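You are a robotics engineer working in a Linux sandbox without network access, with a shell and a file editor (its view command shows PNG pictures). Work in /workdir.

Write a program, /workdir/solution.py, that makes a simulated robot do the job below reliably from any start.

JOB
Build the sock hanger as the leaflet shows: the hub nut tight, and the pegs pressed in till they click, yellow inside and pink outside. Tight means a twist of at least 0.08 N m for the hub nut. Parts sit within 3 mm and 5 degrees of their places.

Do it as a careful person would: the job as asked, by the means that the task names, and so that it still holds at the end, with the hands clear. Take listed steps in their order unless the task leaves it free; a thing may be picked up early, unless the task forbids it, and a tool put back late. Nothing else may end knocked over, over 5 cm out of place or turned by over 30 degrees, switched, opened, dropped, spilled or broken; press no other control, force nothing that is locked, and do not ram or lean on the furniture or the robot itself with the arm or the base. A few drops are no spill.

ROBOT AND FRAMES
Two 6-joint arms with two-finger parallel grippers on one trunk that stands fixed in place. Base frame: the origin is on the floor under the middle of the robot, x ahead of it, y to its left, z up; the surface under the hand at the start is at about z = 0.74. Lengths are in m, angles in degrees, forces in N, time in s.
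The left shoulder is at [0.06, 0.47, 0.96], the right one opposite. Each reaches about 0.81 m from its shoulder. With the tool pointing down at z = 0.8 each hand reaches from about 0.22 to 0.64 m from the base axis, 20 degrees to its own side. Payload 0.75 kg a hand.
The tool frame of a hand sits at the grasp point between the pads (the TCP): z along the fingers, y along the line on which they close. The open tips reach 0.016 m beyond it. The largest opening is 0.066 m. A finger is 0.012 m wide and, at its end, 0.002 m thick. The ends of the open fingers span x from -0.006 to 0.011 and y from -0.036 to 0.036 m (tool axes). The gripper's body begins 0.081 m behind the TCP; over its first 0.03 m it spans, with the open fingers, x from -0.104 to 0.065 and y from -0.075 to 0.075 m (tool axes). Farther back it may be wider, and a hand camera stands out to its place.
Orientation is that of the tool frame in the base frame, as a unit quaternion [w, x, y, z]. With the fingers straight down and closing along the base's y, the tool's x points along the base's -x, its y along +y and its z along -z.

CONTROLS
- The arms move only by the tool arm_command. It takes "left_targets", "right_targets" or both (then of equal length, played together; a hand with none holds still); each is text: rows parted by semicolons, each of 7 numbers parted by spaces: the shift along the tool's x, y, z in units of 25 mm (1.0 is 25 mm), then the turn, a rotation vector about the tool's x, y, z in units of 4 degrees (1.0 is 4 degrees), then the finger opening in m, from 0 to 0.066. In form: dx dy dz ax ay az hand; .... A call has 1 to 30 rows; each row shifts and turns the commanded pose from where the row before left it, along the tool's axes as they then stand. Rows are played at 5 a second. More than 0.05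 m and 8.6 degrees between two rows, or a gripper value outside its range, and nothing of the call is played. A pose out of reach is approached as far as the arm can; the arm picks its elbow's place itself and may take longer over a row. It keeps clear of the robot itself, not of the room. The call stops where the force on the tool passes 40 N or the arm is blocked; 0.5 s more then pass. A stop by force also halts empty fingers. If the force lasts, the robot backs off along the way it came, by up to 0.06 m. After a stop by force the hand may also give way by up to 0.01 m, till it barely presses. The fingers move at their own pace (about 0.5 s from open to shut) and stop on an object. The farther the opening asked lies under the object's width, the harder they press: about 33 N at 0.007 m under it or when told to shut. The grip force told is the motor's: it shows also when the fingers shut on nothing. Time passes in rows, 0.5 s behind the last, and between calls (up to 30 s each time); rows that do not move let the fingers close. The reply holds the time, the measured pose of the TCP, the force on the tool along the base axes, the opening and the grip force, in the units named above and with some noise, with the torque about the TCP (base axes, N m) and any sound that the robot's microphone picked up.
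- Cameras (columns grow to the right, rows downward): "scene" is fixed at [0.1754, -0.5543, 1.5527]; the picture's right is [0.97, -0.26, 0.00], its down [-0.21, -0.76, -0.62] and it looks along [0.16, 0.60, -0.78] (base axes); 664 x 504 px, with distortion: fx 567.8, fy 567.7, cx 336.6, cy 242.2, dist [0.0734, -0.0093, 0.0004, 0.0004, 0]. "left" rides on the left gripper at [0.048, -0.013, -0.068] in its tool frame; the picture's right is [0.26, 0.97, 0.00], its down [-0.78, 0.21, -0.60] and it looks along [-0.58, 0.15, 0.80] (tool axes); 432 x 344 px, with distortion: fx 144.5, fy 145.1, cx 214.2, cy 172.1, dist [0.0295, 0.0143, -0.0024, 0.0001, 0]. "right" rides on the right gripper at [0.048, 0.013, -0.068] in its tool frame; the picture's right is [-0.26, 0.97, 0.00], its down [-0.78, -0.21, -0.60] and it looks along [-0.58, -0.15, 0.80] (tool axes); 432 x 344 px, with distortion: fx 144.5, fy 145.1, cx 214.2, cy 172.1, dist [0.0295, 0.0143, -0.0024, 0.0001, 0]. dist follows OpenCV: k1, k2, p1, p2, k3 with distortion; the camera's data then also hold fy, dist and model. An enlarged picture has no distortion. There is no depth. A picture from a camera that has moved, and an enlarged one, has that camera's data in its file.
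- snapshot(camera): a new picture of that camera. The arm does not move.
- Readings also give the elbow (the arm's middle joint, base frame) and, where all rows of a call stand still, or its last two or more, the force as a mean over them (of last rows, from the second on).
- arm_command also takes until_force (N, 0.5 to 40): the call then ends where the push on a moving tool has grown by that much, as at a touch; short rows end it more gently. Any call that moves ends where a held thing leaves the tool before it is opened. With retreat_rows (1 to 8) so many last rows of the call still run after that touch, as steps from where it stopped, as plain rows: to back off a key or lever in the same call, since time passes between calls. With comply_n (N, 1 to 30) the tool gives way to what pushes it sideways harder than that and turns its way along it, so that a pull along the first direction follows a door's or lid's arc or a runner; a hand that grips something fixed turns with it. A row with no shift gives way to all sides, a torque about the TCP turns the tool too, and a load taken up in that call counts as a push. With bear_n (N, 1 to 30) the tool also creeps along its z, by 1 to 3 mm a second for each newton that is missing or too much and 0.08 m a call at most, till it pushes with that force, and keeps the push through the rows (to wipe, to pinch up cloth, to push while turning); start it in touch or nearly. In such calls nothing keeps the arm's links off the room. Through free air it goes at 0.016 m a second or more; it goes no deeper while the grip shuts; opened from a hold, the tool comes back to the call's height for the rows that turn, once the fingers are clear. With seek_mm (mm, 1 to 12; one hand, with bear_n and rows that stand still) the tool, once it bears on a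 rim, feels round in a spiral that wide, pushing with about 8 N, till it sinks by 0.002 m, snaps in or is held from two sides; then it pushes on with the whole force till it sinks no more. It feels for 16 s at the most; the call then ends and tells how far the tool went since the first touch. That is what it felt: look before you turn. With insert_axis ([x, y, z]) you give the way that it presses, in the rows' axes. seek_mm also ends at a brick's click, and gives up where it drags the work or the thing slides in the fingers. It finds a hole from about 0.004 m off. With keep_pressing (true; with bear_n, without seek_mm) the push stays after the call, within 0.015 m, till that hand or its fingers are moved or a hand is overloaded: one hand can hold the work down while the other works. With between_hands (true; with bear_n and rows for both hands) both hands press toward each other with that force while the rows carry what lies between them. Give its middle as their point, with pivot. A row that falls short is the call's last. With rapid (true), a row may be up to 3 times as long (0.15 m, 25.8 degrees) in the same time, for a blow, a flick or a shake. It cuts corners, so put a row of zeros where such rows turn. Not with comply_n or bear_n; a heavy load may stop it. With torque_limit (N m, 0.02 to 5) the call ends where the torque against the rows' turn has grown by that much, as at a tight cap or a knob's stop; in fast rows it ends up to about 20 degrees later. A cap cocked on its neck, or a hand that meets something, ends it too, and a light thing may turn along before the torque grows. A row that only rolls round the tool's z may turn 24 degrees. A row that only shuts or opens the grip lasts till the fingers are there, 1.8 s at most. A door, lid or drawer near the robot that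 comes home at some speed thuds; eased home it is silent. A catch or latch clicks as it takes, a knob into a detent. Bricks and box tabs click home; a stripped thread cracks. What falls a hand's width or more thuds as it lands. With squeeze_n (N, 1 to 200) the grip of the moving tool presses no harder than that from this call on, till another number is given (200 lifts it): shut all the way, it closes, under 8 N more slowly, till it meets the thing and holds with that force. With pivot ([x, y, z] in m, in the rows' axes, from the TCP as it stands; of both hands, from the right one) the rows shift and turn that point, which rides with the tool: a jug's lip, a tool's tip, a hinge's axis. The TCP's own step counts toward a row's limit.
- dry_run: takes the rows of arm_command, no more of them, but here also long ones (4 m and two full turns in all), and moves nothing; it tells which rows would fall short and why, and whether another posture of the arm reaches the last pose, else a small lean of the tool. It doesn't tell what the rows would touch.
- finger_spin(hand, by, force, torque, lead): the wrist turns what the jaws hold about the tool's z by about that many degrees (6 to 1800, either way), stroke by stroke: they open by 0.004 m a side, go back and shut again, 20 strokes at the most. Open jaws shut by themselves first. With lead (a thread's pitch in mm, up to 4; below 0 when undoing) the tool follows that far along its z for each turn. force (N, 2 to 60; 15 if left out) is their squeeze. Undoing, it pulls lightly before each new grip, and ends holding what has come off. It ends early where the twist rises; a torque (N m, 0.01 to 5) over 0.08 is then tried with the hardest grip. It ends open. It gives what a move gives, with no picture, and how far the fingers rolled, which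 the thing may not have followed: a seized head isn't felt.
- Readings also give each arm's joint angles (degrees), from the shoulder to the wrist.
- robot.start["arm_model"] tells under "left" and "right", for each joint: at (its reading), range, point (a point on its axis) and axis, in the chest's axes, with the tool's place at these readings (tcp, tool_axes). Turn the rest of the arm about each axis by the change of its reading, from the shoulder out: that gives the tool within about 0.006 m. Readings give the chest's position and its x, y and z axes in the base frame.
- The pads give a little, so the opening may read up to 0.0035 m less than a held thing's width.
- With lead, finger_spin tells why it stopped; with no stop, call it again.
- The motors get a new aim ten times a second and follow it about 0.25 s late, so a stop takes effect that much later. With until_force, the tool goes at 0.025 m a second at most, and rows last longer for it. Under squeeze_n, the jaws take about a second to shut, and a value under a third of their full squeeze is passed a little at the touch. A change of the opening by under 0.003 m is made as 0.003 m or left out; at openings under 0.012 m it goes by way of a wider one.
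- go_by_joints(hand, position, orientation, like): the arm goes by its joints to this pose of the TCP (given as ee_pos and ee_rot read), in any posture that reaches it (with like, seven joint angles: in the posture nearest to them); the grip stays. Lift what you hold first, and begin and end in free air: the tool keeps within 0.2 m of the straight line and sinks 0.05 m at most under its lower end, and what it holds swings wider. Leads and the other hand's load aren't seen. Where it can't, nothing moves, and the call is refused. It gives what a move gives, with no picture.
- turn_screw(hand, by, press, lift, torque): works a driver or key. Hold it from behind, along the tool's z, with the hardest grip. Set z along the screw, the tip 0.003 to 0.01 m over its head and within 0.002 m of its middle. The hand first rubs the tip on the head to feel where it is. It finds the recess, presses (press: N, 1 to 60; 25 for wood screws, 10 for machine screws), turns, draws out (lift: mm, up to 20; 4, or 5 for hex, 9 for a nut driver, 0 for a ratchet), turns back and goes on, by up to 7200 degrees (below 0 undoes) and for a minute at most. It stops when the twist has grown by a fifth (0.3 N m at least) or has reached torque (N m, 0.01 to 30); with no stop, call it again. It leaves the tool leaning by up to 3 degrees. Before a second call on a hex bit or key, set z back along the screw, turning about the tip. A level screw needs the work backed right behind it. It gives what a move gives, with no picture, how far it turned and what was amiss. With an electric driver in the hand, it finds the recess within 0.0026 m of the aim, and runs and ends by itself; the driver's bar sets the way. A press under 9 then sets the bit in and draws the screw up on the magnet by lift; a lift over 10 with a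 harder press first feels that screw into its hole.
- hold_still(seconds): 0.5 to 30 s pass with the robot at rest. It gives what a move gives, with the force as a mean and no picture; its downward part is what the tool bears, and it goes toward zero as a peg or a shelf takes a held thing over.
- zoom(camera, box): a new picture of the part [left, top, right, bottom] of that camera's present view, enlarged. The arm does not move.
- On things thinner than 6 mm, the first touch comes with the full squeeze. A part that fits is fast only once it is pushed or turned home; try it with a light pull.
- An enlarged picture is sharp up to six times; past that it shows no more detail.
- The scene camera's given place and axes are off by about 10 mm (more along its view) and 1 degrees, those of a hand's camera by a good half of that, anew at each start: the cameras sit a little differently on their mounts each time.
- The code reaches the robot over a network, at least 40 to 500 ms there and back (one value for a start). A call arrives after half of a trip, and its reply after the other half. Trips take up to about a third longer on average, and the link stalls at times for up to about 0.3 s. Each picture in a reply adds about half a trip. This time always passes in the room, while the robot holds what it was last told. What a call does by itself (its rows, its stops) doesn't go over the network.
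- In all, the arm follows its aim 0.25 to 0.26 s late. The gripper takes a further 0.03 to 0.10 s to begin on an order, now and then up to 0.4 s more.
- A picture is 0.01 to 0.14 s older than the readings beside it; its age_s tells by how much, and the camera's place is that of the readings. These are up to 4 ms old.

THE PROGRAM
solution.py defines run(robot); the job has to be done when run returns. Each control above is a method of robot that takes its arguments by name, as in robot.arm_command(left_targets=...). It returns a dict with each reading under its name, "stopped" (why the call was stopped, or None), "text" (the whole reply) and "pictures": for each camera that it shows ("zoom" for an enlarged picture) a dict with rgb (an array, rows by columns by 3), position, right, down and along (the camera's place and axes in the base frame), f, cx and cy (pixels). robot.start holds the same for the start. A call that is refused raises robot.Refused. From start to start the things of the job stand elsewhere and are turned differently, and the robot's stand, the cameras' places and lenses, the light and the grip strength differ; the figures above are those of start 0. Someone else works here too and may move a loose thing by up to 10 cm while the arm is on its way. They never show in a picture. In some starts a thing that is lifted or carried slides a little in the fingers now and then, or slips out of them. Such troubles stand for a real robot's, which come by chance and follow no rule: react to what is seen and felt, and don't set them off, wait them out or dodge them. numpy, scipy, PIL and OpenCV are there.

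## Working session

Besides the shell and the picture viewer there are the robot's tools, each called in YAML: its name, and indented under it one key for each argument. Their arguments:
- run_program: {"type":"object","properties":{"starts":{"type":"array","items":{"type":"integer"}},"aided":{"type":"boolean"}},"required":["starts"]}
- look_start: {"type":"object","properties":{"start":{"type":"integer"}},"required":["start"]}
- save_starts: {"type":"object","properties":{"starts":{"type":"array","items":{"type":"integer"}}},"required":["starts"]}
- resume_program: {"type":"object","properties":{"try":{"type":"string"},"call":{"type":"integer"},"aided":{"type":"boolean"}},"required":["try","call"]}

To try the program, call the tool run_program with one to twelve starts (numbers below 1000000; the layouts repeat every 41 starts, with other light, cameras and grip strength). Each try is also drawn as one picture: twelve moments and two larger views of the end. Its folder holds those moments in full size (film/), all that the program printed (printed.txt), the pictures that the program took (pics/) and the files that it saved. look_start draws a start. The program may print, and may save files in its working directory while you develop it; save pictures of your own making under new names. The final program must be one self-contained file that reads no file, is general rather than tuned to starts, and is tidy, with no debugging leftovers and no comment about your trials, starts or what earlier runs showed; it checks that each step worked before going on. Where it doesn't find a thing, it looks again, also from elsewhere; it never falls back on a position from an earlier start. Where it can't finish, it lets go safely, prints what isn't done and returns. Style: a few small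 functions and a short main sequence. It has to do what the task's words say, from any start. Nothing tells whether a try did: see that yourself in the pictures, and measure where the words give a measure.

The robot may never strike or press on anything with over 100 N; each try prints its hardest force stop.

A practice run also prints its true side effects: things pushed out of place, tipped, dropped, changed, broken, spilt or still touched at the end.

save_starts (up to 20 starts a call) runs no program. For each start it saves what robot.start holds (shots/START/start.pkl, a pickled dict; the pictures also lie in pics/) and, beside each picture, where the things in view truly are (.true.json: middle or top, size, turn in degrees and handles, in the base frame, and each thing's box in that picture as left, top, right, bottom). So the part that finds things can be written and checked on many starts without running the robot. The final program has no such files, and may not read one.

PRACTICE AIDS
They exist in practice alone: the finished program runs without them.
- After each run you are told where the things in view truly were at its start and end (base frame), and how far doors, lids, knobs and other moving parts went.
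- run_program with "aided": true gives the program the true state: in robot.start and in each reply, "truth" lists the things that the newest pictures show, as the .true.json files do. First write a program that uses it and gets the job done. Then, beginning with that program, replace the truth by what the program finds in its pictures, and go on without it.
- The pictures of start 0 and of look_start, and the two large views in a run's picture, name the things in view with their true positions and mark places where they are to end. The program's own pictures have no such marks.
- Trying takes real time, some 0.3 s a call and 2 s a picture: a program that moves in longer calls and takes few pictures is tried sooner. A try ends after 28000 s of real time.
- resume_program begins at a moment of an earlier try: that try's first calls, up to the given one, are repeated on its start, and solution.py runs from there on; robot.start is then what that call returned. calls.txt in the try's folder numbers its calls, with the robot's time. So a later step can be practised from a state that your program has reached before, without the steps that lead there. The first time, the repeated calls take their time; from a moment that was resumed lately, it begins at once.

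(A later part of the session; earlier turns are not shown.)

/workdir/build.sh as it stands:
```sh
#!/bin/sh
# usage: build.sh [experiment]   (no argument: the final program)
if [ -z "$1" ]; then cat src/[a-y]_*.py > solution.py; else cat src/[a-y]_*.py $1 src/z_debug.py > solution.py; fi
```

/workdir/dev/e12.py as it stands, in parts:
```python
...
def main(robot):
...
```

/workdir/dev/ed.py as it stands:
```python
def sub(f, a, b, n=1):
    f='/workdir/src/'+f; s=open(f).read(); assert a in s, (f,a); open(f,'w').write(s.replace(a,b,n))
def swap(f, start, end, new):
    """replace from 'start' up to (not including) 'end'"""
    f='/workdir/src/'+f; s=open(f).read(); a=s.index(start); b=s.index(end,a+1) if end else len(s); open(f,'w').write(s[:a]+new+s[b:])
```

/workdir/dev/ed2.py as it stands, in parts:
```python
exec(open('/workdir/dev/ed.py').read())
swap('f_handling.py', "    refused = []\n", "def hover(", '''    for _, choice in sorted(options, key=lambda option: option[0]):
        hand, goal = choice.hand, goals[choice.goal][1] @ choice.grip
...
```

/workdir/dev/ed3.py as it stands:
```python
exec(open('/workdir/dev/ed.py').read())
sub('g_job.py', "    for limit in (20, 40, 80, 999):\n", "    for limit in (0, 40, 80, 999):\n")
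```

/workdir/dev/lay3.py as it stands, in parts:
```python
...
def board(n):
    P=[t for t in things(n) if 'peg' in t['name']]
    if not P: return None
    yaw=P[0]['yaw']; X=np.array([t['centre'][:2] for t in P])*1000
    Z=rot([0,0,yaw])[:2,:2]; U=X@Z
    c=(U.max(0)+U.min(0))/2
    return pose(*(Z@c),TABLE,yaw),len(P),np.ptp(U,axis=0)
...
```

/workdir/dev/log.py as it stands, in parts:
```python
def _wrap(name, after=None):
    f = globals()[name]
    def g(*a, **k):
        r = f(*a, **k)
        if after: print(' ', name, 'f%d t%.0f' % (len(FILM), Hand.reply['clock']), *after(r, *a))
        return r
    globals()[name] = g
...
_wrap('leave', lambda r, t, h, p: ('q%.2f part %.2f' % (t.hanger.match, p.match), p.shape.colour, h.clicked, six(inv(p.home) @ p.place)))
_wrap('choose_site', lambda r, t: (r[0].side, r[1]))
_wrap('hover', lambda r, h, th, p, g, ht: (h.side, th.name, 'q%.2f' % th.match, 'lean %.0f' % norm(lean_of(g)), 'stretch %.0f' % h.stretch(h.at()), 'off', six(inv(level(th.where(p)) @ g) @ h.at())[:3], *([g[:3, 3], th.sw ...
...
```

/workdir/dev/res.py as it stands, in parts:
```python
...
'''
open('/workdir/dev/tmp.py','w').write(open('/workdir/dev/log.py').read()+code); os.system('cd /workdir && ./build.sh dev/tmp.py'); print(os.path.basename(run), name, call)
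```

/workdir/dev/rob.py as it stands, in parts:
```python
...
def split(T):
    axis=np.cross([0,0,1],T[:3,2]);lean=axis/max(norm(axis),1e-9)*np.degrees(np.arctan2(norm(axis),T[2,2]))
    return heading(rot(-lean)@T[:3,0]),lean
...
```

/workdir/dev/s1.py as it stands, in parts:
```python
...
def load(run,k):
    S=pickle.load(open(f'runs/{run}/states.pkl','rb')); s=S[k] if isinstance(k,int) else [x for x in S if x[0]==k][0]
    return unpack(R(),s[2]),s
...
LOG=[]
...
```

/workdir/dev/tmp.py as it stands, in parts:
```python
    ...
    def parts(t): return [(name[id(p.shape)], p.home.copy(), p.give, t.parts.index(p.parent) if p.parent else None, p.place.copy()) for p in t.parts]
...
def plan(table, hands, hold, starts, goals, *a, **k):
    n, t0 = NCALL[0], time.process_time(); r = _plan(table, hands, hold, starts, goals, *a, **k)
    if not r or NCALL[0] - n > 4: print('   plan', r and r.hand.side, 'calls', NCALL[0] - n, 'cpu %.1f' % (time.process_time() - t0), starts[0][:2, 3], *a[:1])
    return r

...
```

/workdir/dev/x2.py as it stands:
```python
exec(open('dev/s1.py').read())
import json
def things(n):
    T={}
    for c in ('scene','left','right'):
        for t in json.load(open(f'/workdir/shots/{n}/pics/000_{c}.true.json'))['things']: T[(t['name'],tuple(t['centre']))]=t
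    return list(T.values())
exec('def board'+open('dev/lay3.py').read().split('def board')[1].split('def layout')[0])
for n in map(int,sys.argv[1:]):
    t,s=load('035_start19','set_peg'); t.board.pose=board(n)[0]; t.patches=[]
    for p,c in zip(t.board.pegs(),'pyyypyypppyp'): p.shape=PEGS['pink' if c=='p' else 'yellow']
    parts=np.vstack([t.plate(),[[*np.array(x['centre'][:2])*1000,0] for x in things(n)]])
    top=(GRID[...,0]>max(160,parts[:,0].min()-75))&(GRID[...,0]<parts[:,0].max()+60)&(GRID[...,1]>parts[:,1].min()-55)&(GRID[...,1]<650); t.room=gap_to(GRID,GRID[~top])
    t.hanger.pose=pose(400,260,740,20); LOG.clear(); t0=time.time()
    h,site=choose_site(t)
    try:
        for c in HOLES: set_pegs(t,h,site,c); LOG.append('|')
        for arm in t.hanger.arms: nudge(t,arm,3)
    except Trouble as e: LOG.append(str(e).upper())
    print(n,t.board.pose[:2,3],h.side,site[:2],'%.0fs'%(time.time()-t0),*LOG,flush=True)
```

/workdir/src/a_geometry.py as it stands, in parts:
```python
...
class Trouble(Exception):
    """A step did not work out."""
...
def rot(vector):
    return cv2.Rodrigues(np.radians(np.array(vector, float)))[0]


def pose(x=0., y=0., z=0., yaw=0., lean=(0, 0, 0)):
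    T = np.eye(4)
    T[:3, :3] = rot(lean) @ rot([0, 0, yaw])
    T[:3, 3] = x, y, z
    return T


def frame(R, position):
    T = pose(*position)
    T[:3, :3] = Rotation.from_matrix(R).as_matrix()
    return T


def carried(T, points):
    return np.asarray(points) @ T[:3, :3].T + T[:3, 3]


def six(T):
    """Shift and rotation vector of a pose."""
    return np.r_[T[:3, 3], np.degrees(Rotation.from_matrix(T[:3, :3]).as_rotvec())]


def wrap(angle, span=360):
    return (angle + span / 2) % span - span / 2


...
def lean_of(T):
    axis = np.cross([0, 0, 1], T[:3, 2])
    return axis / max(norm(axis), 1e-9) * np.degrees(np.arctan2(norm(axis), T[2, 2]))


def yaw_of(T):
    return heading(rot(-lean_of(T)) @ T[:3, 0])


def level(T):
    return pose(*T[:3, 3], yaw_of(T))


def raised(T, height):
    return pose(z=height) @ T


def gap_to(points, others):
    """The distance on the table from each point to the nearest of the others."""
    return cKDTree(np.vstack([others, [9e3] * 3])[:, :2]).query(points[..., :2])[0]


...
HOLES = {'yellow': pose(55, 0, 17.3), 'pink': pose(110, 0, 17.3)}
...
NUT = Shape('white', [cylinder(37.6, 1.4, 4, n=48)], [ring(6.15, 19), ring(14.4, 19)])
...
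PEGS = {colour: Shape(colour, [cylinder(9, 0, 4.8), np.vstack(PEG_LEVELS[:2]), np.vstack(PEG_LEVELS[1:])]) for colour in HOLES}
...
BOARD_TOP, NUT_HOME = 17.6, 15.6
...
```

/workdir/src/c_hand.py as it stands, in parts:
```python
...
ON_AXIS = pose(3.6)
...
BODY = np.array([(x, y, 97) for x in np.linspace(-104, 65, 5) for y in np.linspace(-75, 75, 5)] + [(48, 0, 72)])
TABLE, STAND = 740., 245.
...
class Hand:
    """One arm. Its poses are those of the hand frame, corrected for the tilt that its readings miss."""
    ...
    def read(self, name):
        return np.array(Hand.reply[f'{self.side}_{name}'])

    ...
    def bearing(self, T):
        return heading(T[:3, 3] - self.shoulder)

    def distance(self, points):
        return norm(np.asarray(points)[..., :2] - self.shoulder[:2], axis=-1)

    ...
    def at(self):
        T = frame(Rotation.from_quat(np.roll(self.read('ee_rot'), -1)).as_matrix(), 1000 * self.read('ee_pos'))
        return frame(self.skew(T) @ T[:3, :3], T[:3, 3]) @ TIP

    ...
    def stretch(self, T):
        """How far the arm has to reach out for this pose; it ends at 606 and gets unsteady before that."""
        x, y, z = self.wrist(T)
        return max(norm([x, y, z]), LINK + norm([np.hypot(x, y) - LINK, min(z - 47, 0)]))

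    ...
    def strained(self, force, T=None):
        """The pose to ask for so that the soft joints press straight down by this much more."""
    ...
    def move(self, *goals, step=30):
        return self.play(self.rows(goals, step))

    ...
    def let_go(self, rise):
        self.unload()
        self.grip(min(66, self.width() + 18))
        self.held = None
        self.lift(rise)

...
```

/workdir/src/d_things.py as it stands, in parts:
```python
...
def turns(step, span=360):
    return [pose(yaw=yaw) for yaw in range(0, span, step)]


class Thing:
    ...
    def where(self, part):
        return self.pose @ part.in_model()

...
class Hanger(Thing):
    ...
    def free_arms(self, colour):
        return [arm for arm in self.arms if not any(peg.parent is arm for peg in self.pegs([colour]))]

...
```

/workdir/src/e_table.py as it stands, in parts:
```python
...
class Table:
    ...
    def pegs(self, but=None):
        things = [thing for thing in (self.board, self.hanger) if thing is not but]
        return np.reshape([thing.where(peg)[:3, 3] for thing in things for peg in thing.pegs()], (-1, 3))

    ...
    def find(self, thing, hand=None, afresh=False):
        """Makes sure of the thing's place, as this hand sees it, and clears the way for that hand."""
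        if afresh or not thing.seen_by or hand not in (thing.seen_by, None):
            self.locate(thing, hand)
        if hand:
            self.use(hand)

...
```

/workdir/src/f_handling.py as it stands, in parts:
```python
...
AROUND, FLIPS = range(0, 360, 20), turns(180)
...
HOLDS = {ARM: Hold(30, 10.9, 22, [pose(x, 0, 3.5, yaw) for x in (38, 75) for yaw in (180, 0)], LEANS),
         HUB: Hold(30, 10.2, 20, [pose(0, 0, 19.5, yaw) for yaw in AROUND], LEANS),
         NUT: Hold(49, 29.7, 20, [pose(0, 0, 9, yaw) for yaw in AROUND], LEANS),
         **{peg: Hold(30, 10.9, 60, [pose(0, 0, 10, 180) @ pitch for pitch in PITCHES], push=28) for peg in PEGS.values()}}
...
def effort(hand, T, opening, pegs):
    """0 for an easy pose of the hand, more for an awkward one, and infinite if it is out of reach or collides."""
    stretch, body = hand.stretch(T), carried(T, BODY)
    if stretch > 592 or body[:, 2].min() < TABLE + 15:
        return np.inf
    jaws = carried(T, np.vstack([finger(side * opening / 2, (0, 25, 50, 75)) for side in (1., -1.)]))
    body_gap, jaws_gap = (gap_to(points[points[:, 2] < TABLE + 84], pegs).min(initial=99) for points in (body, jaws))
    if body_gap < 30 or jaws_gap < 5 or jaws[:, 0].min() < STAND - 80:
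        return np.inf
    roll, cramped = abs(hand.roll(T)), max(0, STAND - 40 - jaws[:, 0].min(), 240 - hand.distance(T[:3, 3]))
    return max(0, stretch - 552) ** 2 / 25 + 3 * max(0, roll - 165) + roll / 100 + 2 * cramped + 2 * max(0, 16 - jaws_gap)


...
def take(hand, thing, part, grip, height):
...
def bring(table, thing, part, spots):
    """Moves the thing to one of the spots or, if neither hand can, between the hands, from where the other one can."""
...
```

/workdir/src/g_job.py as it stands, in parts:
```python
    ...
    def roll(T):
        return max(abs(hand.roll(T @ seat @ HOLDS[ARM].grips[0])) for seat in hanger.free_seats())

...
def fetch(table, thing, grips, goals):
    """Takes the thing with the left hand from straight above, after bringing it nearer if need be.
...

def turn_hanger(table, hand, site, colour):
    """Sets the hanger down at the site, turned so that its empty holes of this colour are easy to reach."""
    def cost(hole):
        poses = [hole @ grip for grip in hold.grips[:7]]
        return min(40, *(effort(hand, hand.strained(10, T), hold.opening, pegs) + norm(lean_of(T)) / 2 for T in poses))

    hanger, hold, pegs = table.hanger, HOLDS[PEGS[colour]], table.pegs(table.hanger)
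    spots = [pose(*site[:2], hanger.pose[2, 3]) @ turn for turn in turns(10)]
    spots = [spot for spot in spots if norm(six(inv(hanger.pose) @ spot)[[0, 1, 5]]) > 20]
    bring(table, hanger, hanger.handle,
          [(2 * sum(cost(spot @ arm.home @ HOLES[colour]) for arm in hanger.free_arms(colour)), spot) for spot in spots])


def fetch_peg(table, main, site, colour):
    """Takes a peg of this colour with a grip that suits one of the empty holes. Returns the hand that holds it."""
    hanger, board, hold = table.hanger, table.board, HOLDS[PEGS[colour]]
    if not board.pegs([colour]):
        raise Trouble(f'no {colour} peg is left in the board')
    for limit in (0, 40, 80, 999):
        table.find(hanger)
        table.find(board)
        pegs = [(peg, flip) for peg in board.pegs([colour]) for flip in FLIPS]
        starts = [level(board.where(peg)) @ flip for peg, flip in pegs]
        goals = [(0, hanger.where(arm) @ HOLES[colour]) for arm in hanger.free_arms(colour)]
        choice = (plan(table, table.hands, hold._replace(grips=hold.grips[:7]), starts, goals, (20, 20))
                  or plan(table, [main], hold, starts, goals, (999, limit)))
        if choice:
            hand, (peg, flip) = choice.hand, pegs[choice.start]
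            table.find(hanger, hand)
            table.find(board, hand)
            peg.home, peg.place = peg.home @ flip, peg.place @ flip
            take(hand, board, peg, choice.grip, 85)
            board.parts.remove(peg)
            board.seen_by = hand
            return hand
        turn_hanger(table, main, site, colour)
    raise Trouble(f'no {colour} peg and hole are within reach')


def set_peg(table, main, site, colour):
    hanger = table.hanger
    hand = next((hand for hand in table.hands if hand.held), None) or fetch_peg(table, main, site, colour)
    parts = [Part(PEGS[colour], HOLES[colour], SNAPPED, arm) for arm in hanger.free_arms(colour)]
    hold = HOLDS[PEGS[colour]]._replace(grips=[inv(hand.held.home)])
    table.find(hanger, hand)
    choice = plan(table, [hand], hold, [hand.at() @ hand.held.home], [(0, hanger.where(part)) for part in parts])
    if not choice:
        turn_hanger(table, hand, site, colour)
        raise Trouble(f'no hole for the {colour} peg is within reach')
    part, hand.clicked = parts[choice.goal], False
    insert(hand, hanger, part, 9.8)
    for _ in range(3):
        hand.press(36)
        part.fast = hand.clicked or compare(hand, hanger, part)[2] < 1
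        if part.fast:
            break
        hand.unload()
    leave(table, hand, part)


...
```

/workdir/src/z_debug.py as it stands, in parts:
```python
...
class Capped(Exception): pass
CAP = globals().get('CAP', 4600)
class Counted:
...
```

```bash
cd /workdir; cat > dev/x3.py <<'E'
exec(open('dev/s1.py').read())
t,s=load('035_start10','start_nut')
print(t.nut.pose[:3,3], t.board.pose[:3,3], yaw_of(t.board.pose)); print(t.pegs()[:,:2].T)
h=t.right; pegs=t.pegs(); start=t.nut.pose; hold=HOLDS[NUT]
res=[]
for g in hold.grips:
  for lean in (24,28,32,36,40,46):
    for off in range(-60,61,10):
        T=start@g@pose(z=6); T=frame(rot(rot([0,0,h.bearing(T)+off])@[0,-lean,0])@T[:3,:3],T[:3,3])@pose(z=-6)
        asl=abs(T[2,1]); T=raised(T,hold.opening/2*asl)
        body=carried(T,BODY)
        res.append((gap_to(body[body[:,2]<TABLE+84],pegs).min(initial=99),h.stretch(T),lean,off,yaw_of(g),asl*100,body[:,2].min()-TABLE,effort(h,T,49,pegs)))
res=np.array(res); ok=res[(res[:,1]<596)&(res[:,5]<40)&(res[:,6]>12)]
print(ok[np.argsort(-ok[:,0])][:25])
E
python dev/x3.py; ls runs/039_start10; python -c "
import pickle
d=pickle.load(open('shots/10/start.pkl','rb')); print(d.keys()); print(d['text'][:3000])"
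```

```text
[611. -25. 739.] [ 532. -221.  739.] 152.1549351987015
[[ 608.  587.  565.  544.  564.  543.  521.  500.  520.  498.  477.  455.]
 [-184. -224. -265. -306. -160. -201. -242. -282. -137. -178. -218. -259.]]
[[  36.  592.   40.  -10. -120.   34.   31.   inf]
 [  32.  590.   40.    0. -120.   24.   33.   58.]
 [  30.  581.   46.  -10. -120.   38.   18.   34.]
 [  30.  593.   40.   10. -120.   13.   36.   inf]
 [  29.  579.   46.    0. -120.   27.   20.   inf]
 [  29.  590.   46.   20. -120.    3.   26.   inf]
 [  28.  591.   40.   10. -100.   34.   31.   inf]
 [  28.  588.   46.   20. -100.   27.   20.   inf]
 [  27.  582.   46.   10. -120.   15.   24.   inf]
 [  27.  589.   46.   20. -140.   22.   21.   inf]
 [  27.  579.   46.   10. -100.   38.   18.   inf]
 [  25.  590.   46.  -20.  180.   22.   21.   inf]
 [  25.  579.   46.    0. -160.   22.   21.   inf]
 [  24.  590.   40.    0. -160.   20.   34.   inf]
 [  21.  594.   40.  -10. -160.    9.   36.   inf]
 [  21.  593.   40.   10. -140.    9.   36.   inf]
 [  20.  583.   46.  -10. -160.   10.   26.   inf]
 [  19.  583.   46.   10. -140.   10.   26.   inf]
 [  19.  591.   46.  -20. -140.   27.   20.   inf]
 [  18.  592.   40.  -10.  180.   30.   31.   inf]
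 [  18.  581.   46.  -10.  180.   34.   19.   inf]
 [  18.  592.   40.   10. -160.   30.   31.   inf]
 [  18.  581.   46.   10. -160.   34.   19.   inf]
 [  15.  592.   40.    0. -140.    2.   34.   inf]
 [  15.  595.   36.    0.   20.   18.   20.   inf]]
calls.txt
f00.jpg
f01.jpg
film
film.png
log.txt
pics
pics.pkl
printed.txt
solution.py
states.pkl
truth.pkl
dict_keys(['stopped', 'text', 'clock', 'left_ee_pos', 'left_ee_rot', 'left_contact_force', 'left_ft_torque', 'left_finger_gap', 'left_finger_force', 'left_joint angles', 'left_elbow', 'right_ee_pos', 'right_ee_rot', 'right_contact_force', 'right_ft_torque', 'right_finger_gap', 'right_finger_force', 'right_joint angles', 'right_elbow', 'chest position', 'chest axes', 'pictures', 'arm_model'])
clock: 0.0
left_ee_pos: [0.391, 0.1446, 0.9739]
left_ee_rot: [-0.009, 0.002, 1.0, 0.007]
left_contact_force: [0.1, 1.2, -0.8]
left_ft_torque: [-0.01, -0.01, 0.01]
left_finger_gap: 0.066
left_finger_force: 0.1
left_joint angles: [44.5, 22.8, 0.0, 74.8, 0.1, 83.7, 44.2]
left_elbow: [0.1821, 0.3501, 1.213]
right_ee_pos: [0.3643, -0.2038, 1.0152]
right_ee_rot: [-0.008, -0.003, 1.0, -0.007]
right_contact_force: [0.5, -0.3, -0.3]
right_ft_torque: [0.01, 0.01, 0.01]
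right_finger_gap: 0.066
right_finger_force: 0.0
right_joint angles: [41.2, 9.8, 0.0, 86.0, 0.0, 85.3, 40.8]
right_elbow: [0.1431, -0.3979, 1.245]
chest position: [-0.0, -0.0001, 0.96]
chest axes: [[1.0, 0.0004, 0.0], [-0.0004, 1.0, 0.0], [0.0, 0.0, 1.0]]
```

```bash
cd /workdir; python - <<'E'
exec(open('/workdir/dev/ed.py').read())
sub('f_handling.py',"if body_gap < 30 or jaws_gap < 5","if body_gap < 22 or jaws_gap < 5")
sub('f_handling.py',"""    return max(0, stretch - 552) ** 2 / 25 + 3 * max(0, roll - 165) + roll / 100 + 2 * cramped + 2 * max(0, 16 - jaws_gap)""",
"""    tight = max(0, 16 - jaws_gap, 30 - body_gap)
    return max(0, stretch - 552) ** 2 / 25 + 3 * max(0, roll - 165) + roll / 100 + 2 * (cramped + tight)""")
E
cat > dev/x4.py <<'E'
exec(open('dev/s1.py').read())
t,s=load('035_start10','start_nut')
drag=lambda *a: LOG.append('DRAG')
try: fetch(t,t.nut,[g@ON_AXIS for g in HOLDS[NUT].grips],[(0,t.hanger.pose@pose(0,0,NUT_HOME,y)) for y in AROUND])
except Trouble as e: print(e)
print(LOG)
E
python dev/x4.py; python dev/x2.py 26; ls shots/26/pics
```

```text
['[right nut lean 46', 'to [305. -15.] h115]', '[left nut lean 0']
26 [384.   3.] left [425. 285.] 8s l0/484 l0/478 l0/424 l0/408 l14/383 l14/377 | l0/534 l0/528 l20/481 [left hub lean 0 to [425. 285.] h14] l28/503 [left hub lean 0 to [425. 285.] h14] [left hub lean 0 to [425. 285.] h14] l21/576 [left hub lean 0 to [425. 285.] h14] [left hub lean 0 to [425. 285.] h14] [left hub lean 0 to [425. 285.] h14] [left hub lean 0 to [425. 285.] h14] NO PINK PEG AND HOLE ARE WITHIN REACH
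000_left.json
000_left.png
000_left.true.json
000_right.json
000_right.png
000_right.true.json
000_scene.json
000_scene.png
000_scene.true.json
```

View /workdir/shots/26/pics/000_scene.png

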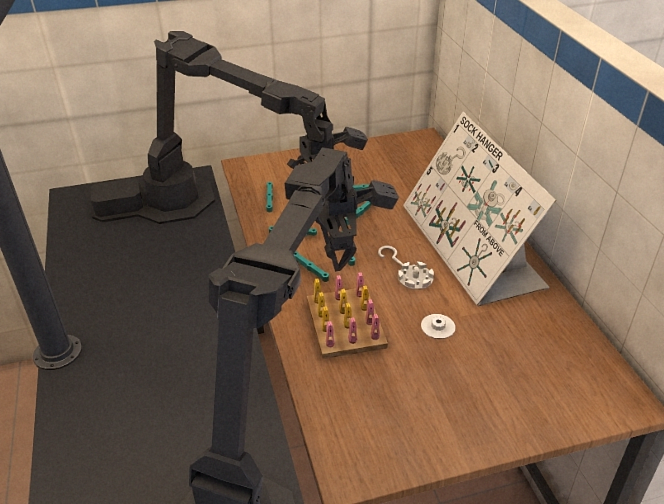

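```bash
cd /workdir; python - <<'E'
exec(open('/workdir/dev/ed.py').read())
sub('g_job.py','''def fetch_peg(table, main, site, colour):''','''def swivel_peg(table, main, colour):
    """If the main hand reaches no peg of this colour, the other one turns the nearest so that the main hand can lean to it."""
    board, hold = table.board, HOLDS[PEGS[colour]]
    pegs = sorted(board.pegs([colour]), key=lambda peg: main.distance(board.where(peg)[:3, 3]))
    starts, grips = [level(board.where(peg)) for peg in pegs], [flip @ grip for flip in FLIPS for grip in hold.grips]
    if min(main.stretch(start @ grip) for start in starts for grip in grips) > 585:
        turn = pose(yaw=wrap(main.bearing(starts[0]) - yaw_of(starts[0]), 180))
        others = [hand for hand in table.hands if hand is not main]
        choice = plan(table, others, hold._replace(grips=grips, push=0), starts[:1], [(0, starts[0] @ turn)], (30, 30))
        if choice:
            table.find(board, choice.hand)
            approach(choice.hand, board, pegs[0], choice.grip)
            choice.hand.move(choice.hand.at() @ inv(choice.grip) @ turn @ choice.grip)
            choice.hand.let_go(80)
            pegs[0].home, pegs[0].place = pegs[0].home @ turn, pegs[0].place @ turn


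def fetch_peg(table, main, site, colour):''')
sub('g_job.py','''            board.seen_by = hand
            return hand
        turn_hanger(table, main, site, colour)''','''            board.seen_by = hand
            return hand
        swivel_peg(table, main, colour)
        turn_hanger(table, main, site, colour)''')
E
cat >> dev/s1.py <<'E'
def approach(h,th,p,g): LOG.append('swivel %s%d'%(h.side[0],norm(lean_of(g))))
Hand.let_go=lambda *a:None
E
python dev/x2.py 26 27 10 33 11
```

```text
26 [384.   3.] left [425. 285.] 8s l0/484 l0/478 l0/424 l0/408 l14/383 l14/377 | l0/534 l0/528 l20/481 [left hub lean 0 to [425. 285.] h14] l28/503 [left hub lean 0 to [425. 285.] h14] [left hub lean 0 to [425. 285.] h14] l21/576 swivel r0 [left hub lean 0 to [425. 285.] h14] [left hub lean 0 to [425. 285.] h14] [left hub lean 0 to [425. 285.] h14] [left hub lean 0 to [425. 285.] h14] NO PINK PEG AND HOLE ARE WITHIN REACH
27 [ 489. -104.] right [340. 130.] 6s [left hub lean 0 to [340. 130.] h14] r14/553 r14/553 [left hub lean 0 to [340. 130.] h14] r6/563 r21/549 [left hub lean 0 to [340. 130.] h14] r14/548 [left hub lean 0 to [340. 130.] h14] r28/501 | r0/537 [left hub lean 0 to [340. 130.] h14] r0/529 r21/557 [left hub lean 0 to [340. 130.] h14] r0/529 [left hub lean 0 to [340. 130.] h14] r42/515 [left hub lean 0 to [340. 130.] h14] r34/463 | l0/342 l21/398 l7/553 l0/472 r0/555 l28/445
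10 [ 532. -224.] right [415.  50.] 5s [left hub lean 0 to [415.  50.] h14] r6/550 r0/561 [left hub lean 0 to [415.  50.] h14] r6/540 r7/542 [left hub lean 0 to [415.  50.] h14] r7/530 [left hub lean 0 to [415.  50.] h14] r14/505 | r0/536 r0/502 [left hub lean 0 to [415.  50.] h14] r0/533 r0/506 [left hub lean 0 to [415.  50.] h14] r28/481 [left hub lean 0 to [415.  50.] h14] r28/508 | l27/589 l28/574 r0/549 r0/512 l0/421 l0/485
33 [ 322. -104.] right [355. 160.] 4s l0/484 l7/502 l21/454 l20/404 [left hub lean 0 to [355. 160.] h14] r20/542 [left hub lean 0 to [355. 160.] h14] r20/548 | r0/567 l14/517 [left hub lean 0 to [355. 160.] h14] r6/544 [left hub lean 0 to [355. 160.] h14] r7/547 [left hub lean 0 to [355. 160.] h14] r7/547 [left hub lean 0 to [355. 160.] h14] r7/547 | l0/539 l7/544 l14/356 l20/419 l0/360 l0/491
11 [ 338. -149.] right [320. 105.] 7s [left hub lean 0 to [320. 105.] h14] r0/552 r13/557 [left hub lean 0 to [320. 105.] h14] r6/565 r0/552 [left hub lean 0 to [320. 105.] h14] r0/555 r14/557 | r0/555 [left hub lean 0 to [320. 105.] h14] r0/541 [left hub lean 0 to [320. 105.] h14] r0/549 [left hub lean 0 to [320. 105.] h14] r0/555 [left hub lean 0 to [320. 105.] h14] r0/555 [left hub lean 0 to [320. 105.] h14] r0/554 | r0/559 l0/551 l21/416 l27/466 l13/376 l0/422
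```

```bash
cd /workdir; cat > dev/x5.py <<'E'
import sys; sys.argv=['',26]
exec(open('dev/x2.py').read())
hold=HOLDS[PEGS['pink']]; peg=t.board.pegs()[0]; S=level(t.board.where(peg)); print(S[:3,3],yaw_of(S),t.left.bearing(S))
G=t.hanger.where(t.hanger.free_arms('pink')[0])@HOLES['pink']; print(G[:3,3],yaw_of(G))
for f in FLIPS:
  for g in hold.grips:
    T=S@f@g; print(round(yaw_of(f)),lean_of(g)[1].round(),round(t.left.stretch(T)),round(t.left.roll(T)),np.round(effort(t.left,T,30,t.pegs())), '|',round(t.left.stretch(G@g)),round(t.left.roll(G@g)),np.round(effort(t.left,G@g,30,t.pegs())))
E
python dev/x5.py
```

```text
26 [384.   3.] left [425. 285.] 8s l0/484 l0/478 l0/424 l0/408 l14/383 l14/377 | l0/534 l0/528 l20/481 [left hub lean 0 to [425. 285.] h14] l28/503 [left hub lean 0 to [425. 285.] h14] [left hub lean 0 to [425. 285.] h14] l21/576 swivel r0 [left hub lean 0 to [425. 285.] h14] [left hub lean 0 to [425. 285.] h14] [left hub lean 0 to [425. 285.] h14] [left hub lean 0 to [425. 285.] h14] NO PINK PEG AND HOLE ARE WITHIN REACH
[429. -69. 758.] -55.65250904611828 -55.652509046118304
[522. 187. 757.] -44.10311338741839
0 0.0 661 0 inf | 550 -13 0.0
0 -7.0 635 0 inf | 524 -13 0.0
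0 7.0 688 0 inf | 576 -13 23.0
0 -14.0 609 0 inf | 500 -13 0.0
0 14.0 714 0 inf | 602 -13 inf
0 -21.0 585 0 45.0 | 477 -13 inf
0 21.0 739 0 inf | 627 -13 inf
0 -28.0 562 0 6.0 | 456 -13 inf
0 28.0 764 0 inf | 652 -13 inf
0 -35.0 542 0 2.0 | 440 -13 inf
0 35.0 788 0 inf | 675 -13 inf
0 -42.0 527 0 2.0 | 430 -13 inf
0 42.0 810 0 inf | 698 -13 inf
180 0.0 654 -180 inf | 550 -13 0.0
180 -7.0 680 -180 inf | 524 -13 0.0
180 7.0 628 -180 inf | 576 -13 23.0
180 -14.0 707 -180 inf | 500 -13 0.0
180 14.0 602 -180 inf | 602 -13 inf
180 -21.0 732 -180 inf | 477 -13 inf
180 21.0 578 -180 77.0 | 627 -13 inf
180 -28.0 757 -180 inf | 456 -13 inf
180 28.0 557 -180 50.0 | 652 -13 inf
180 -35.0 781 -180 inf | 440 -13 inf
180 35.0 538 -180 49.0 | 675 -13 inf
180 -42.0 804 -180 inf | 430 -13 inf
180 42.0 523 -180 49.0 | 698 -13 inf
```

```bash
cd /workdir; python - <<'E'
exec(open('/workdir/dev/ed.py').read())
swap('g_job.py','def turn_hanger','def swivel_peg','''def turn_hanger(table, hand, site, colour, starts, grips):
    """Sets the hanger down at the site, turned so that its empty holes of this colour suit pegs taken at these starts."""
    def cost(places, grip):
        return min(effort(hand, hand.strained(10, T @ grip), HOLDS[PEGS[colour]].opening, pegs) for T in places)

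    def ease(hole):
        return min(40 + min(taking), *(first + cost([hole], grip) for first, grip in zip(taking, grips) if first < np.inf))

    hanger, pegs = table.hanger, table.pegs(table.hanger)
    taking = [min(cost(starts, grip), 99) + norm(lean_of(grip)) / 2 for grip in grips]
    spots = [pose(*site[:2], hanger.pose[2, 3]) @ turn for turn in turns(10)]
    spots = [spot for spot in spots if norm(six(inv(hanger.pose) @ spot)[[0, 1, 5]]) > 20]
    bring(table, hanger, hanger.handle,
          [(2 * sum(ease(spot @ arm.home @ HOLES[colour]) for arm in hanger.free_arms(colour)), spot) for spot in spots])


''')
E
grep -n "turn_hanger" src/*.py
```

```text
src/g_job.py:173:def turn_hanger(table, hand, site, colour, starts, grips):
src/g_job.py:229:        turn_hanger(table, main, site, colour)
src/g_job.py:241:        turn_hanger(table, hand, site, colour)
```

```bash
cd /workdir; python - <<'E'
exec(open('/workdir/dev/ed.py').read())
swap('g_job.py','def turn_hanger','def set_peg(','''def turn_hanger(table, hand, site, colour, grips):
    """Sets the hanger down at the site, turned so that its empty holes of this colour suit the grips, each given with its cost."""
    def cost(hole):
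        return min(40, *(first - least + effort(hand, hand.strained(10, hole @ grip), opening, pegs) for first, grip in grips))

    hanger, opening, pegs = table.hanger, HOLDS[PEGS[colour]].opening, table.pegs(table.hanger)
    least = min(first for first, _ in grips)
    spots = [pose(*site[:2], hanger.pose[2, 3]) @ turn for turn in turns(10)]
    spots = [spot for spot in spots if norm(six(inv(hanger.pose) @ spot)[[0, 1, 5]]) > 20]
    bring(table, hanger, hanger.handle,
          [(2 * sum(cost(spot @ arm.home @ HOLES[colour]) for arm in hanger.free_arms(colour)), spot) for spot in spots])


def peg_grips(table, hand, colour):
    """The grips with which the hand can take some peg of this colour from the board, each with its cost."""
    hold, pegs = HOLDS[PEGS[colour]], table.pegs()
    starts = [level(table.board.where(peg)) @ flip for peg in table.board.pegs([colour]) for flip in FLIPS]
    costs = [min(effort(hand, start @ grip, hold.opening, pegs) for start in starts) for grip in hold.grips]
    return [(cost + norm(lean_of(grip)) / 2, grip) for cost, grip in zip(costs, hold.grips) if cost < np.inf]


def swivel_peg(table, main, colour):
    """The other hand turns a far peg in its slot, so that the main hand can reach it by leaning along its length."""
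    board, hold = table.board, HOLDS[PEGS[colour]]
    peg = min(board.pegs([colour]), key=lambda peg: main.distance(board.where(peg)[:3, 3]))
    start, hand = level(board.where(peg)), next(hand for hand in table.hands if hand is not main)
    turn = pose(yaw=wrap(main.bearing(start) + 20 - yaw_of(start), 180))
    hold = hold._replace(grips=[flip @ grip for flip in FLIPS for grip in hold.grips], push=0)
    choice = plan(table, [hand], hold, [start], [(0, start @ turn)])
    if choice:
        table.find(board, hand)
        approach(hand, board, peg, choice.grip)
        hand.move(hand.at() @ inv(choice.grip) @ turn @ choice.grip)
        hand.let_go(80)
        peg.home, peg.place = peg.home @ turn, peg.place @ turn
        table.find(board, main)


def fetch_peg(table, main, site, colour):
    """Takes a peg of this colour with a grip that suits one of the empty holes. Returns the hand that holds it."""
    hanger, board, hold = table.hanger, table.board, HOLDS[PEGS[colour]]
    if not board.pegs([colour]):
        raise Trouble(f'no {colour} peg is left in the board')
    for limit in (0, 40, 80, 999):
        table.find(hanger)
        table.find(board)
        pegs = [(peg, flip) for peg in board.pegs([colour]) for flip in FLIPS]
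        starts = [level(board.where(peg)) @ flip for peg, flip in pegs]
        goals = [(0, hanger.where(arm) @ HOLES[colour]) for arm in hanger.free_arms(colour)]
        choice = (plan(table, table.hands, hold._replace(grips=hold.grips[:7]), starts, goals, (20, 20))
                  or plan(table, [main], hold, starts, goals, (999, limit)))
        if choice:
            hand, (peg, flip) = choice.hand, pegs[choice.start]
            table.find(hanger, hand)
            table.find(board, hand)
            peg.home, peg.place = peg.home @ flip, peg.place @ flip
            take(hand, board, peg, choice.grip, 85)
            board.parts.remove(peg)
            board.seen_by = hand
            return hand
        grips = peg_grips(table, main, colour)
        if grips:
            turn_hanger(table, main, site, colour, grips)
        else:
            swivel_peg(table, main, colour)
    raise Trouble(f'no {colour} peg and hole are within reach')


''')
sub('g_job.py',"""        turn_hanger(table, hand, site, colour)
        raise Trouble(f'no hole""","""        turn_hanger(table, hand, site, colour, [(0, hold.grips[0])])
        raise Trouble(f'no hole""")
E
python dev/x2.py 26 27 10 33 11 0 5 2
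```

```text
26 [384.   3.] left [425. 285.] 4s l0/484 l0/478 l0/424 l0/408 l14/383 l14/377 | l0/534 l0/528 l20/481 [left hub lean 0 to [425. 285.] h14] l28/360 [left hub lean 0 to [425. 285.] h14] l34/409 [left hub lean 0 to [425. 285.] h14] l42/507 | l0/428 l0/320 l0/538 l0/536 l0/441 l0/321
27 [ 489. -104.] right [340. 130.] 7s [left hub lean 0 to [340. 130.] h14] r14/553 r14/553 [left hub lean 0 to [340. 130.] h14] r6/563 r21/549 [left hub lean 0 to [340. 130.] h14] r14/548 [left hub lean 0 to [340. 130.] h14] r28/501 | r0/537 [left hub lean 0 to [340. 130.] h14] r0/529 r21/557 [left hub lean 0 to [340. 130.] h14] r0/529 [left hub lean 0 to [340. 130.] h14] r27/450 [left hub lean 0 to [340. 130.] h14] NO PINK PEG AND HOLE ARE WITHIN REACH
10 [ 532. -224.] right [415.  50.] 6s [left hub lean 0 to [415.  50.] h14] r6/550 r0/561 [left hub lean 0 to [415.  50.] h14] r0/556 r7/553 [left hub lean 0 to [415.  50.] h14] r14/543 [left hub lean 0 to [415.  50.] h14] r14/539 | r0/537 r0/504 [left hub lean 0 to [415.  50.] h14] r0/539 r0/499 [left hub lean 0 to [415.  50.] h14] r14/534 [left hub lean 0 to [415.  50.] h14] r28/560 | l0/472 r0/501 l0/547 l0/425 l27/582 r14/572
33 [ 322. -104.] right [355. 160.] 4s l0/484 l7/502 l21/454 l20/404 [left hub lean 0 to [355. 160.] h14] r20/551 [left hub lean 0 to [355. 160.] h14] r20/548 | r0/567 l14/517 [left hub lean 0 to [355. 160.] h14] r6/544 [left hub lean 0 to [355. 160.] h14] r7/547 [left hub lean 0 to [355. 160.] h14] r7/537 [left hub lean 0 to [355. 160.] h14] r7/547 | l20/419 l0/539 l0/369 l13/357 l0/496 l7/544
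11 [ 338. -149.] right [320. 105.] 8s [left hub lean 0 to [320. 105.] h14] r0/552 r13/557 [left hub lean 0 to [320. 105.] h14] r6/565 r0/552 [left hub lean 0 to [320. 105.] h14] r0/555 r14/557 | r0/555 [left hub lean 0 to [320. 105.] h14] r0/541 [left hub lean 0 to [320. 105.] h14] r0/549 [left hub lean 0 to [320. 105.] h14] r0/555 [left hub lean 0 to [320. 105.] h14] r7/570 [left hub lean 0 to [320. 105.] h14] r0/554 | r0/559 l0/551 l21/416 l27/466 l13/376 l0/422
0 [ 345. -240.] right [355.  40.] 6s [left hub lean 0 to [355.  40.] h14] r0/539 r0/512 [left hub lean 0 to [355.  40.] h14] r0/538 r0/511 r6/564 [left hub lean 0 to [355.  40.] h14] r0/549 | r0/526 r0/458 [left hub lean 0 to [355.  40.] h14] r0/460 r0/568 r14/538 [left hub lean 0 to [355.  40.] h14] r0/549 | r0/555 l21/558 l14/484 r0/462 l0/392 l0/467
5 [ 414. -162.] right [415.  90.] 5s [left hub lean 0 to [415.  90.] h14] r7/562 r21/560 [left hub lean 0 to [415.  90.] h14] r6/562 [left hub lean 0 to [415.  90.] h14] r7/558 r20/566 [left hub lean 0 to [415.  90.] h14] r13/544 | r0/541 r0/558 [left hub lean 0 to [415.  90.] h14] r0/550 r0/562 [left hub lean 0 to [415.  90.] h14] r0/542 r0/563 | r0/545 r7/555 l0/435 l0/406 l0/560 l28/559
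2 [ 447. -168.] right [390.  80.] 5s [left hub lean 0 to [390.  80.] h14] r7/547 r6/560 [left hub lean 0 to [390.  80.] h14] r7/546 r7/556 [left hub lean 0 to [390.  80.] h14] r6/553 r7/559 | r0/539 r0/531 [left hub lean 0 to [390.  80.] h14] r0/536 r7/498 [left hub lean 0 to [390.  80.] h14] r0/539 r0/522 | r0/525 r0/547 l0/421 l0/400 l0/547 l28/549
```

```bash
cd /workdir; sed -i 's/sys.argv=\[.*\]/sys.argv=["",27]/; s/t\.left/h/g' dev/x5.py; python dev/x5.py; 
```

```text
27 [ 489. -104.] right [340. 130.] 7s [left hub lean 0 to [340. 130.] h14] r14/553 r14/553 [left hub lean 0 to [340. 130.] h14] r6/563 r21/549 [left hub lean 0 to [340. 130.] h14] r14/548 [left hub lean 0 to [340. 130.] h14] r28/501 | r0/537 [left hub lean 0 to [340. 130.] h14] r0/529 r21/557 [left hub lean 0 to [340. 130.] h14] r0/529 [left hub lean 0 to [340. 130.] h14] r27/450 [left hub lean 0 to [340. 130.] h14] NO PINK PEG AND HOLE ARE WITHIN REACH
[549. -44. 758.] -9.062774694839351 41.070031074732455
[311.  -5. 757.] -102.45698031164297
0 0.0 657 -50 inf | 532 -164 2.0
0 -7.0 640 -50 inf | 557 -164 3.0
0 7.0 675 -50 inf | 507 -164 2.0
0 -14.0 624 -50 inf | 582 -164 38.0
0 14.0 693 -50 inf | 483 -164 2.0
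0 -21.0 610 -50 inf | 607 -164 inf
0 21.0 711 -50 inf | 461 -164 2.0
0 -28.0 597 -50 inf | 631 -164 inf
0 28.0 729 -50 inf | 443 -164 2.0
0 -35.0 587 -50 inf | 655 -164 inf
0 35.0 747 -50 inf | 430 -164 2.0
0 -42.0 580 -50 inf | 678 -164 inf
0 42.0 765 -50 inf | 424 -164 2.0
180 0.0 653 130 inf | 532 -164 2.0
180 -7.0 670 130 inf | 557 -164 3.0
180 7.0 636 130 inf | 507 -164 2.0
180 -14.0 688 130 inf | 582 -164 38.0
180 14.0 620 130 inf | 483 -164 2.0
180 -21.0 706 130 inf | 607 -164 inf
180 21.0 606 130 inf | 461 -164 2.0
180 -28.0 724 130 inf | 631 -164 inf
180 28.0 595 130 inf | 443 -164 2.0
180 -35.0 743 130 inf | 655 -164 inf
180 35.0 585 130 inf | 430 -164 2.0
180 -42.0 760 130 inf | 678 -164 inf
180 42.0 579 130 inf | 424 -164 2.0
```

```bash
cd /workdir; python - <<'E'
exec(open('/workdir/dev/ed.py').read())
swap('g_job.py','def turn_hanger','def fetch_peg(','''def turn_hanger(table, hand, site, colour, starts, grips):
    """Sets the hanger down at the site, turned so that pegs taken at these starts get easily into its empty holes."""
    def cost(spot):
        pegs = np.vstack([table.pegs(hanger), carried(spot @ inv(hanger.pose), table.pegs(table.board))])
        holes = [spot @ arm.home @ HOLES[colour] for arm in hanger.free_arms(colour)]
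        taking = [min(effort(hand, start @ grip, opening, pegs) for start in starts) + norm(lean_of(grip)) / 2 for grip in grips]
        setting = [[effort(hand, hand.strained(10, hole @ grip), opening, pegs) for grip in grips] for hole in holes]
        totals = np.add(taking, setting).min(1)
        return 2 * totals.clip(0, 40).sum() + min(totals.min(), 200)

    hanger, opening = table.hanger, HOLDS[PEGS[colour]].opening
    spots = [pose(*site[:2], hanger.pose[2, 3]) @ turn for turn in turns(10)]
    spots = [spot for spot in spots if norm(six(inv(hanger.pose) @ spot)[[0, 1, 5]]) > 20]
    bring(table, hanger, hanger.handle, [(cost(spot), spot) for spot in spots])


def swivel_peg(table, main, peg):
    """The other hand turns a far peg in its slot, so that the main hand can reach it by leaning along its length."""
    board, hand, hold = table.board, next(hand for hand in table.hands if hand is not main), HOLDS[peg.shape]
    start, grips = level(board.where(peg)), [flip @ grip for flip in FLIPS for grip in hold.grips]
    turn = pose(yaw=wrap(main.bearing(start) + 20 - yaw_of(start), 180))
    choice = plan(table, [hand], hold._replace(grips=grips, push=0), [start], [(0, start @ turn)], (20, 20))
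    if choice and abs(yaw_of(turn)) > 10:
        table.find(board, hand)
        approach(hand, board, peg, choice.grip)
        hand.move(hand.at() @ inv(choice.grip) @ turn @ choice.grip)
        hand.let_go(80)
        peg.home, peg.place = peg.home @ turn, peg.place @ turn
        table.find(board, main)


''')
sub('g_job.py','''        grips = peg_grips(table, main, colour)
        if grips:
            turn_hanger(table, main, site, colour, grips)
        else:
            swivel_peg(table, main, colour)
''','''        stretches = [min(main.stretch(start @ grip) for grip in hold.grips) for start in starts]
        if limit == 0 and min(stretches) > 575:
            swivel_peg(table, main, pegs[np.argmin(stretches)][0])
        else:
            turn_hanger(table, main, site, colour, starts, hold.grips)
''')
sub('g_job.py',"""turn_hanger(table, hand, site, colour, [(0, hold.grips[0])])""","""turn_hanger(table, hand, site, colour, [start], hold.grips)""")
sub('g_job.py',"""    choice = plan(table, [hand], hold, [hand.at() @ hand.held.home], [(0, hanger.where(part)) for part in parts])""","""    start = hand.at() @ hand.held.home
    choice = plan(table, [hand], hold, [start], [(0, hanger.where(part)) for part in parts])""")
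E
python dev/x2.py 26 27 10 33 11 0 5 2 | sed 's/left hub lean 0 to \[[0-9. ]*\] h/T/g'
```

```text
26 [384.   3.] left [425. 285.] 4s l0/484 l0/478 l0/424 l0/408 l14/383 l14/377 | l0/534 l0/528 l20/481 [T14] l28/360 [T14] l34/510 swivel r0 l28/368 | l0/446 l0/544 l0/320 l0/321 l0/434 l0/536
27 [ 489. -104.] right [340. 130.] 11s [T14] r14/553 r14/553 [T14] r6/563 r21/549 [T14] r14/548 [T14] r28/501 | r0/537 [T14] r6/550 [T14] r6/551 [T14] r13/566 [T14] r34/463 [T14] r42/515 | l0/425 l0/323 l7/554 l0/550 l13/472 l21/409
10 [ 532. -224.] right [415.  50.] 9s [T14] r6/550 r0/561 [T14] r0/556 r7/553 [T14] r14/543 [T14] r14/539 | r0/537 r0/504 [T14] r0/539 r0/499 [T14] r21/525 [T14] r35/397 | r0/558 l28/585 l0/443 r0/503 l0/437 l0/554
33 [ 322. -104.] right [355. 160.] 7s l0/484 l7/502 l21/454 l20/404 [T14] r20/551 [T14] r20/548 | r0/567 l14/517 [T14] r6/562 [T14] r7/563 [T14] r7/563 [T14] r7/558 | l0/338 l14/361 l7/543 l0/469 l0/549 l14/430
11 [ 338. -149.] right [320. 105.] 13s [T14] r0/552 r13/557 [T14] r0/555 r13/557 [T14] r7/565 r0/552 | r0/549 [T14] r0/518 [T14] r0/518 [T14] r7/570 [T14] r0/555 [T14] r0/541 | l0/423 l21/402 r0/549 l0/551 l27/465 l21/419
0 [ 345. -240.] right [355.  40.] 9s [T14] r0/526 r0/519 [T14] r0/549 r0/511 r6/562 [T14] r0/538 | r0/458 r0/558 r14/538 [T14] r0/526 [T14] r0/550 r14/551 | r0/462 r0/555 l0/392 r13/552 l0/473 l21/558
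5 [ 414. -162.] right [415.  90.] 9s [T14] r7/562 r21/560 [T14] r6/562 [T14] r7/558 r20/566 [T14] r13/544 | r0/541 r0/558 [T14] r0/535 r7/558 [T14] r0/550 r0/562 | l27/559 l0/554 r0/552 r6/555 l0/403 l0/423
2 [ 447. -168.] right [390.  80.] 8s [T14] r7/547 r6/560 [T14] r7/546 r7/556 [T14] r6/553 r7/559 | r0/539 r0/531 [T14] r0/536 r7/498 [T14] r0/512 r0/558 | r0/516 r7/554 l0/404 l0/416 l0/523 l28/547
```

```bash
cd /workdir; python - <<'E'
exec(open('/workdir/dev/ed.py').read())
s=open('/workdir/src/g_job.py').read()
print([l for l in s.split('\n') if 'stroke' in l or 'twist' in l])
E
grep -n "swivel_peg\|turn_hanger" src/g_job.py
```

```text
["        twist, roll = hand.read('ft_torque')[2], hand.roll(hand.at())", "        print('  stroke', turned, round(roll), round(height, 1), round(nut.place[2, 3] - NUT_HOME, 1), twist, round(wrap(yaw_of(hanger.pose) - before)))"]
173:def turn_hanger(table, hand, site, colour, starts, grips):
189:def swivel_peg(table, main, peg):
228:            swivel_peg(table, main, pegs[np.argmin(stretches)][0])
230:            turn_hanger(table, main, site, colour, starts, hold.grips)
243:        turn_hanger(table, hand, site, colour, [start], hold.grips)
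```

```bash
cd /workdir; python - <<'E'
exec(open('/workdir/dev/ed.py').read())
sub('g_job.py',"        twist, roll = hand.read('ft_torque')[2], hand.roll(hand.at())\n","")
sub('g_job.py',"        print('  stroke', turned, round(roll), round(height, 1), round(nut.place[2, 3] - NUT_HOME, 1), twist, round(wrap(yaw_of(hanger.pose) - before)))\n","")
s=open('dev/log.py').read()
s=s.replace("_wrap('choose_site'","_wrap('screw', lambda r, h, a, f: (r, a, 'roll %.0f' % h.roll(h.at()), 'z %.1f' % h.at()[2, 3], h.read('ft_torque')[2] * 100))\n_wrap('swivel_peg', lambda r, t, h, p: (yaw_of(p.home),))\n_wrap('choose_site'")
open('dev/log.py','w').write(s)
E
sed -i "s/globals().get('CAP', 4600)/globals().get('CAP', 5200)/" src/z_debug.py; rm -rf dev/src_041; cp -r src dev/src_041; ./build.sh dev/log.py; python -c "import ast;ast.parse(open('solution.py').read())"; df -h /workdir | tail -1; du -sh runs
```

```text
/dev/vda        252G  4.9G   77G   6% /
3.2G	runs
```

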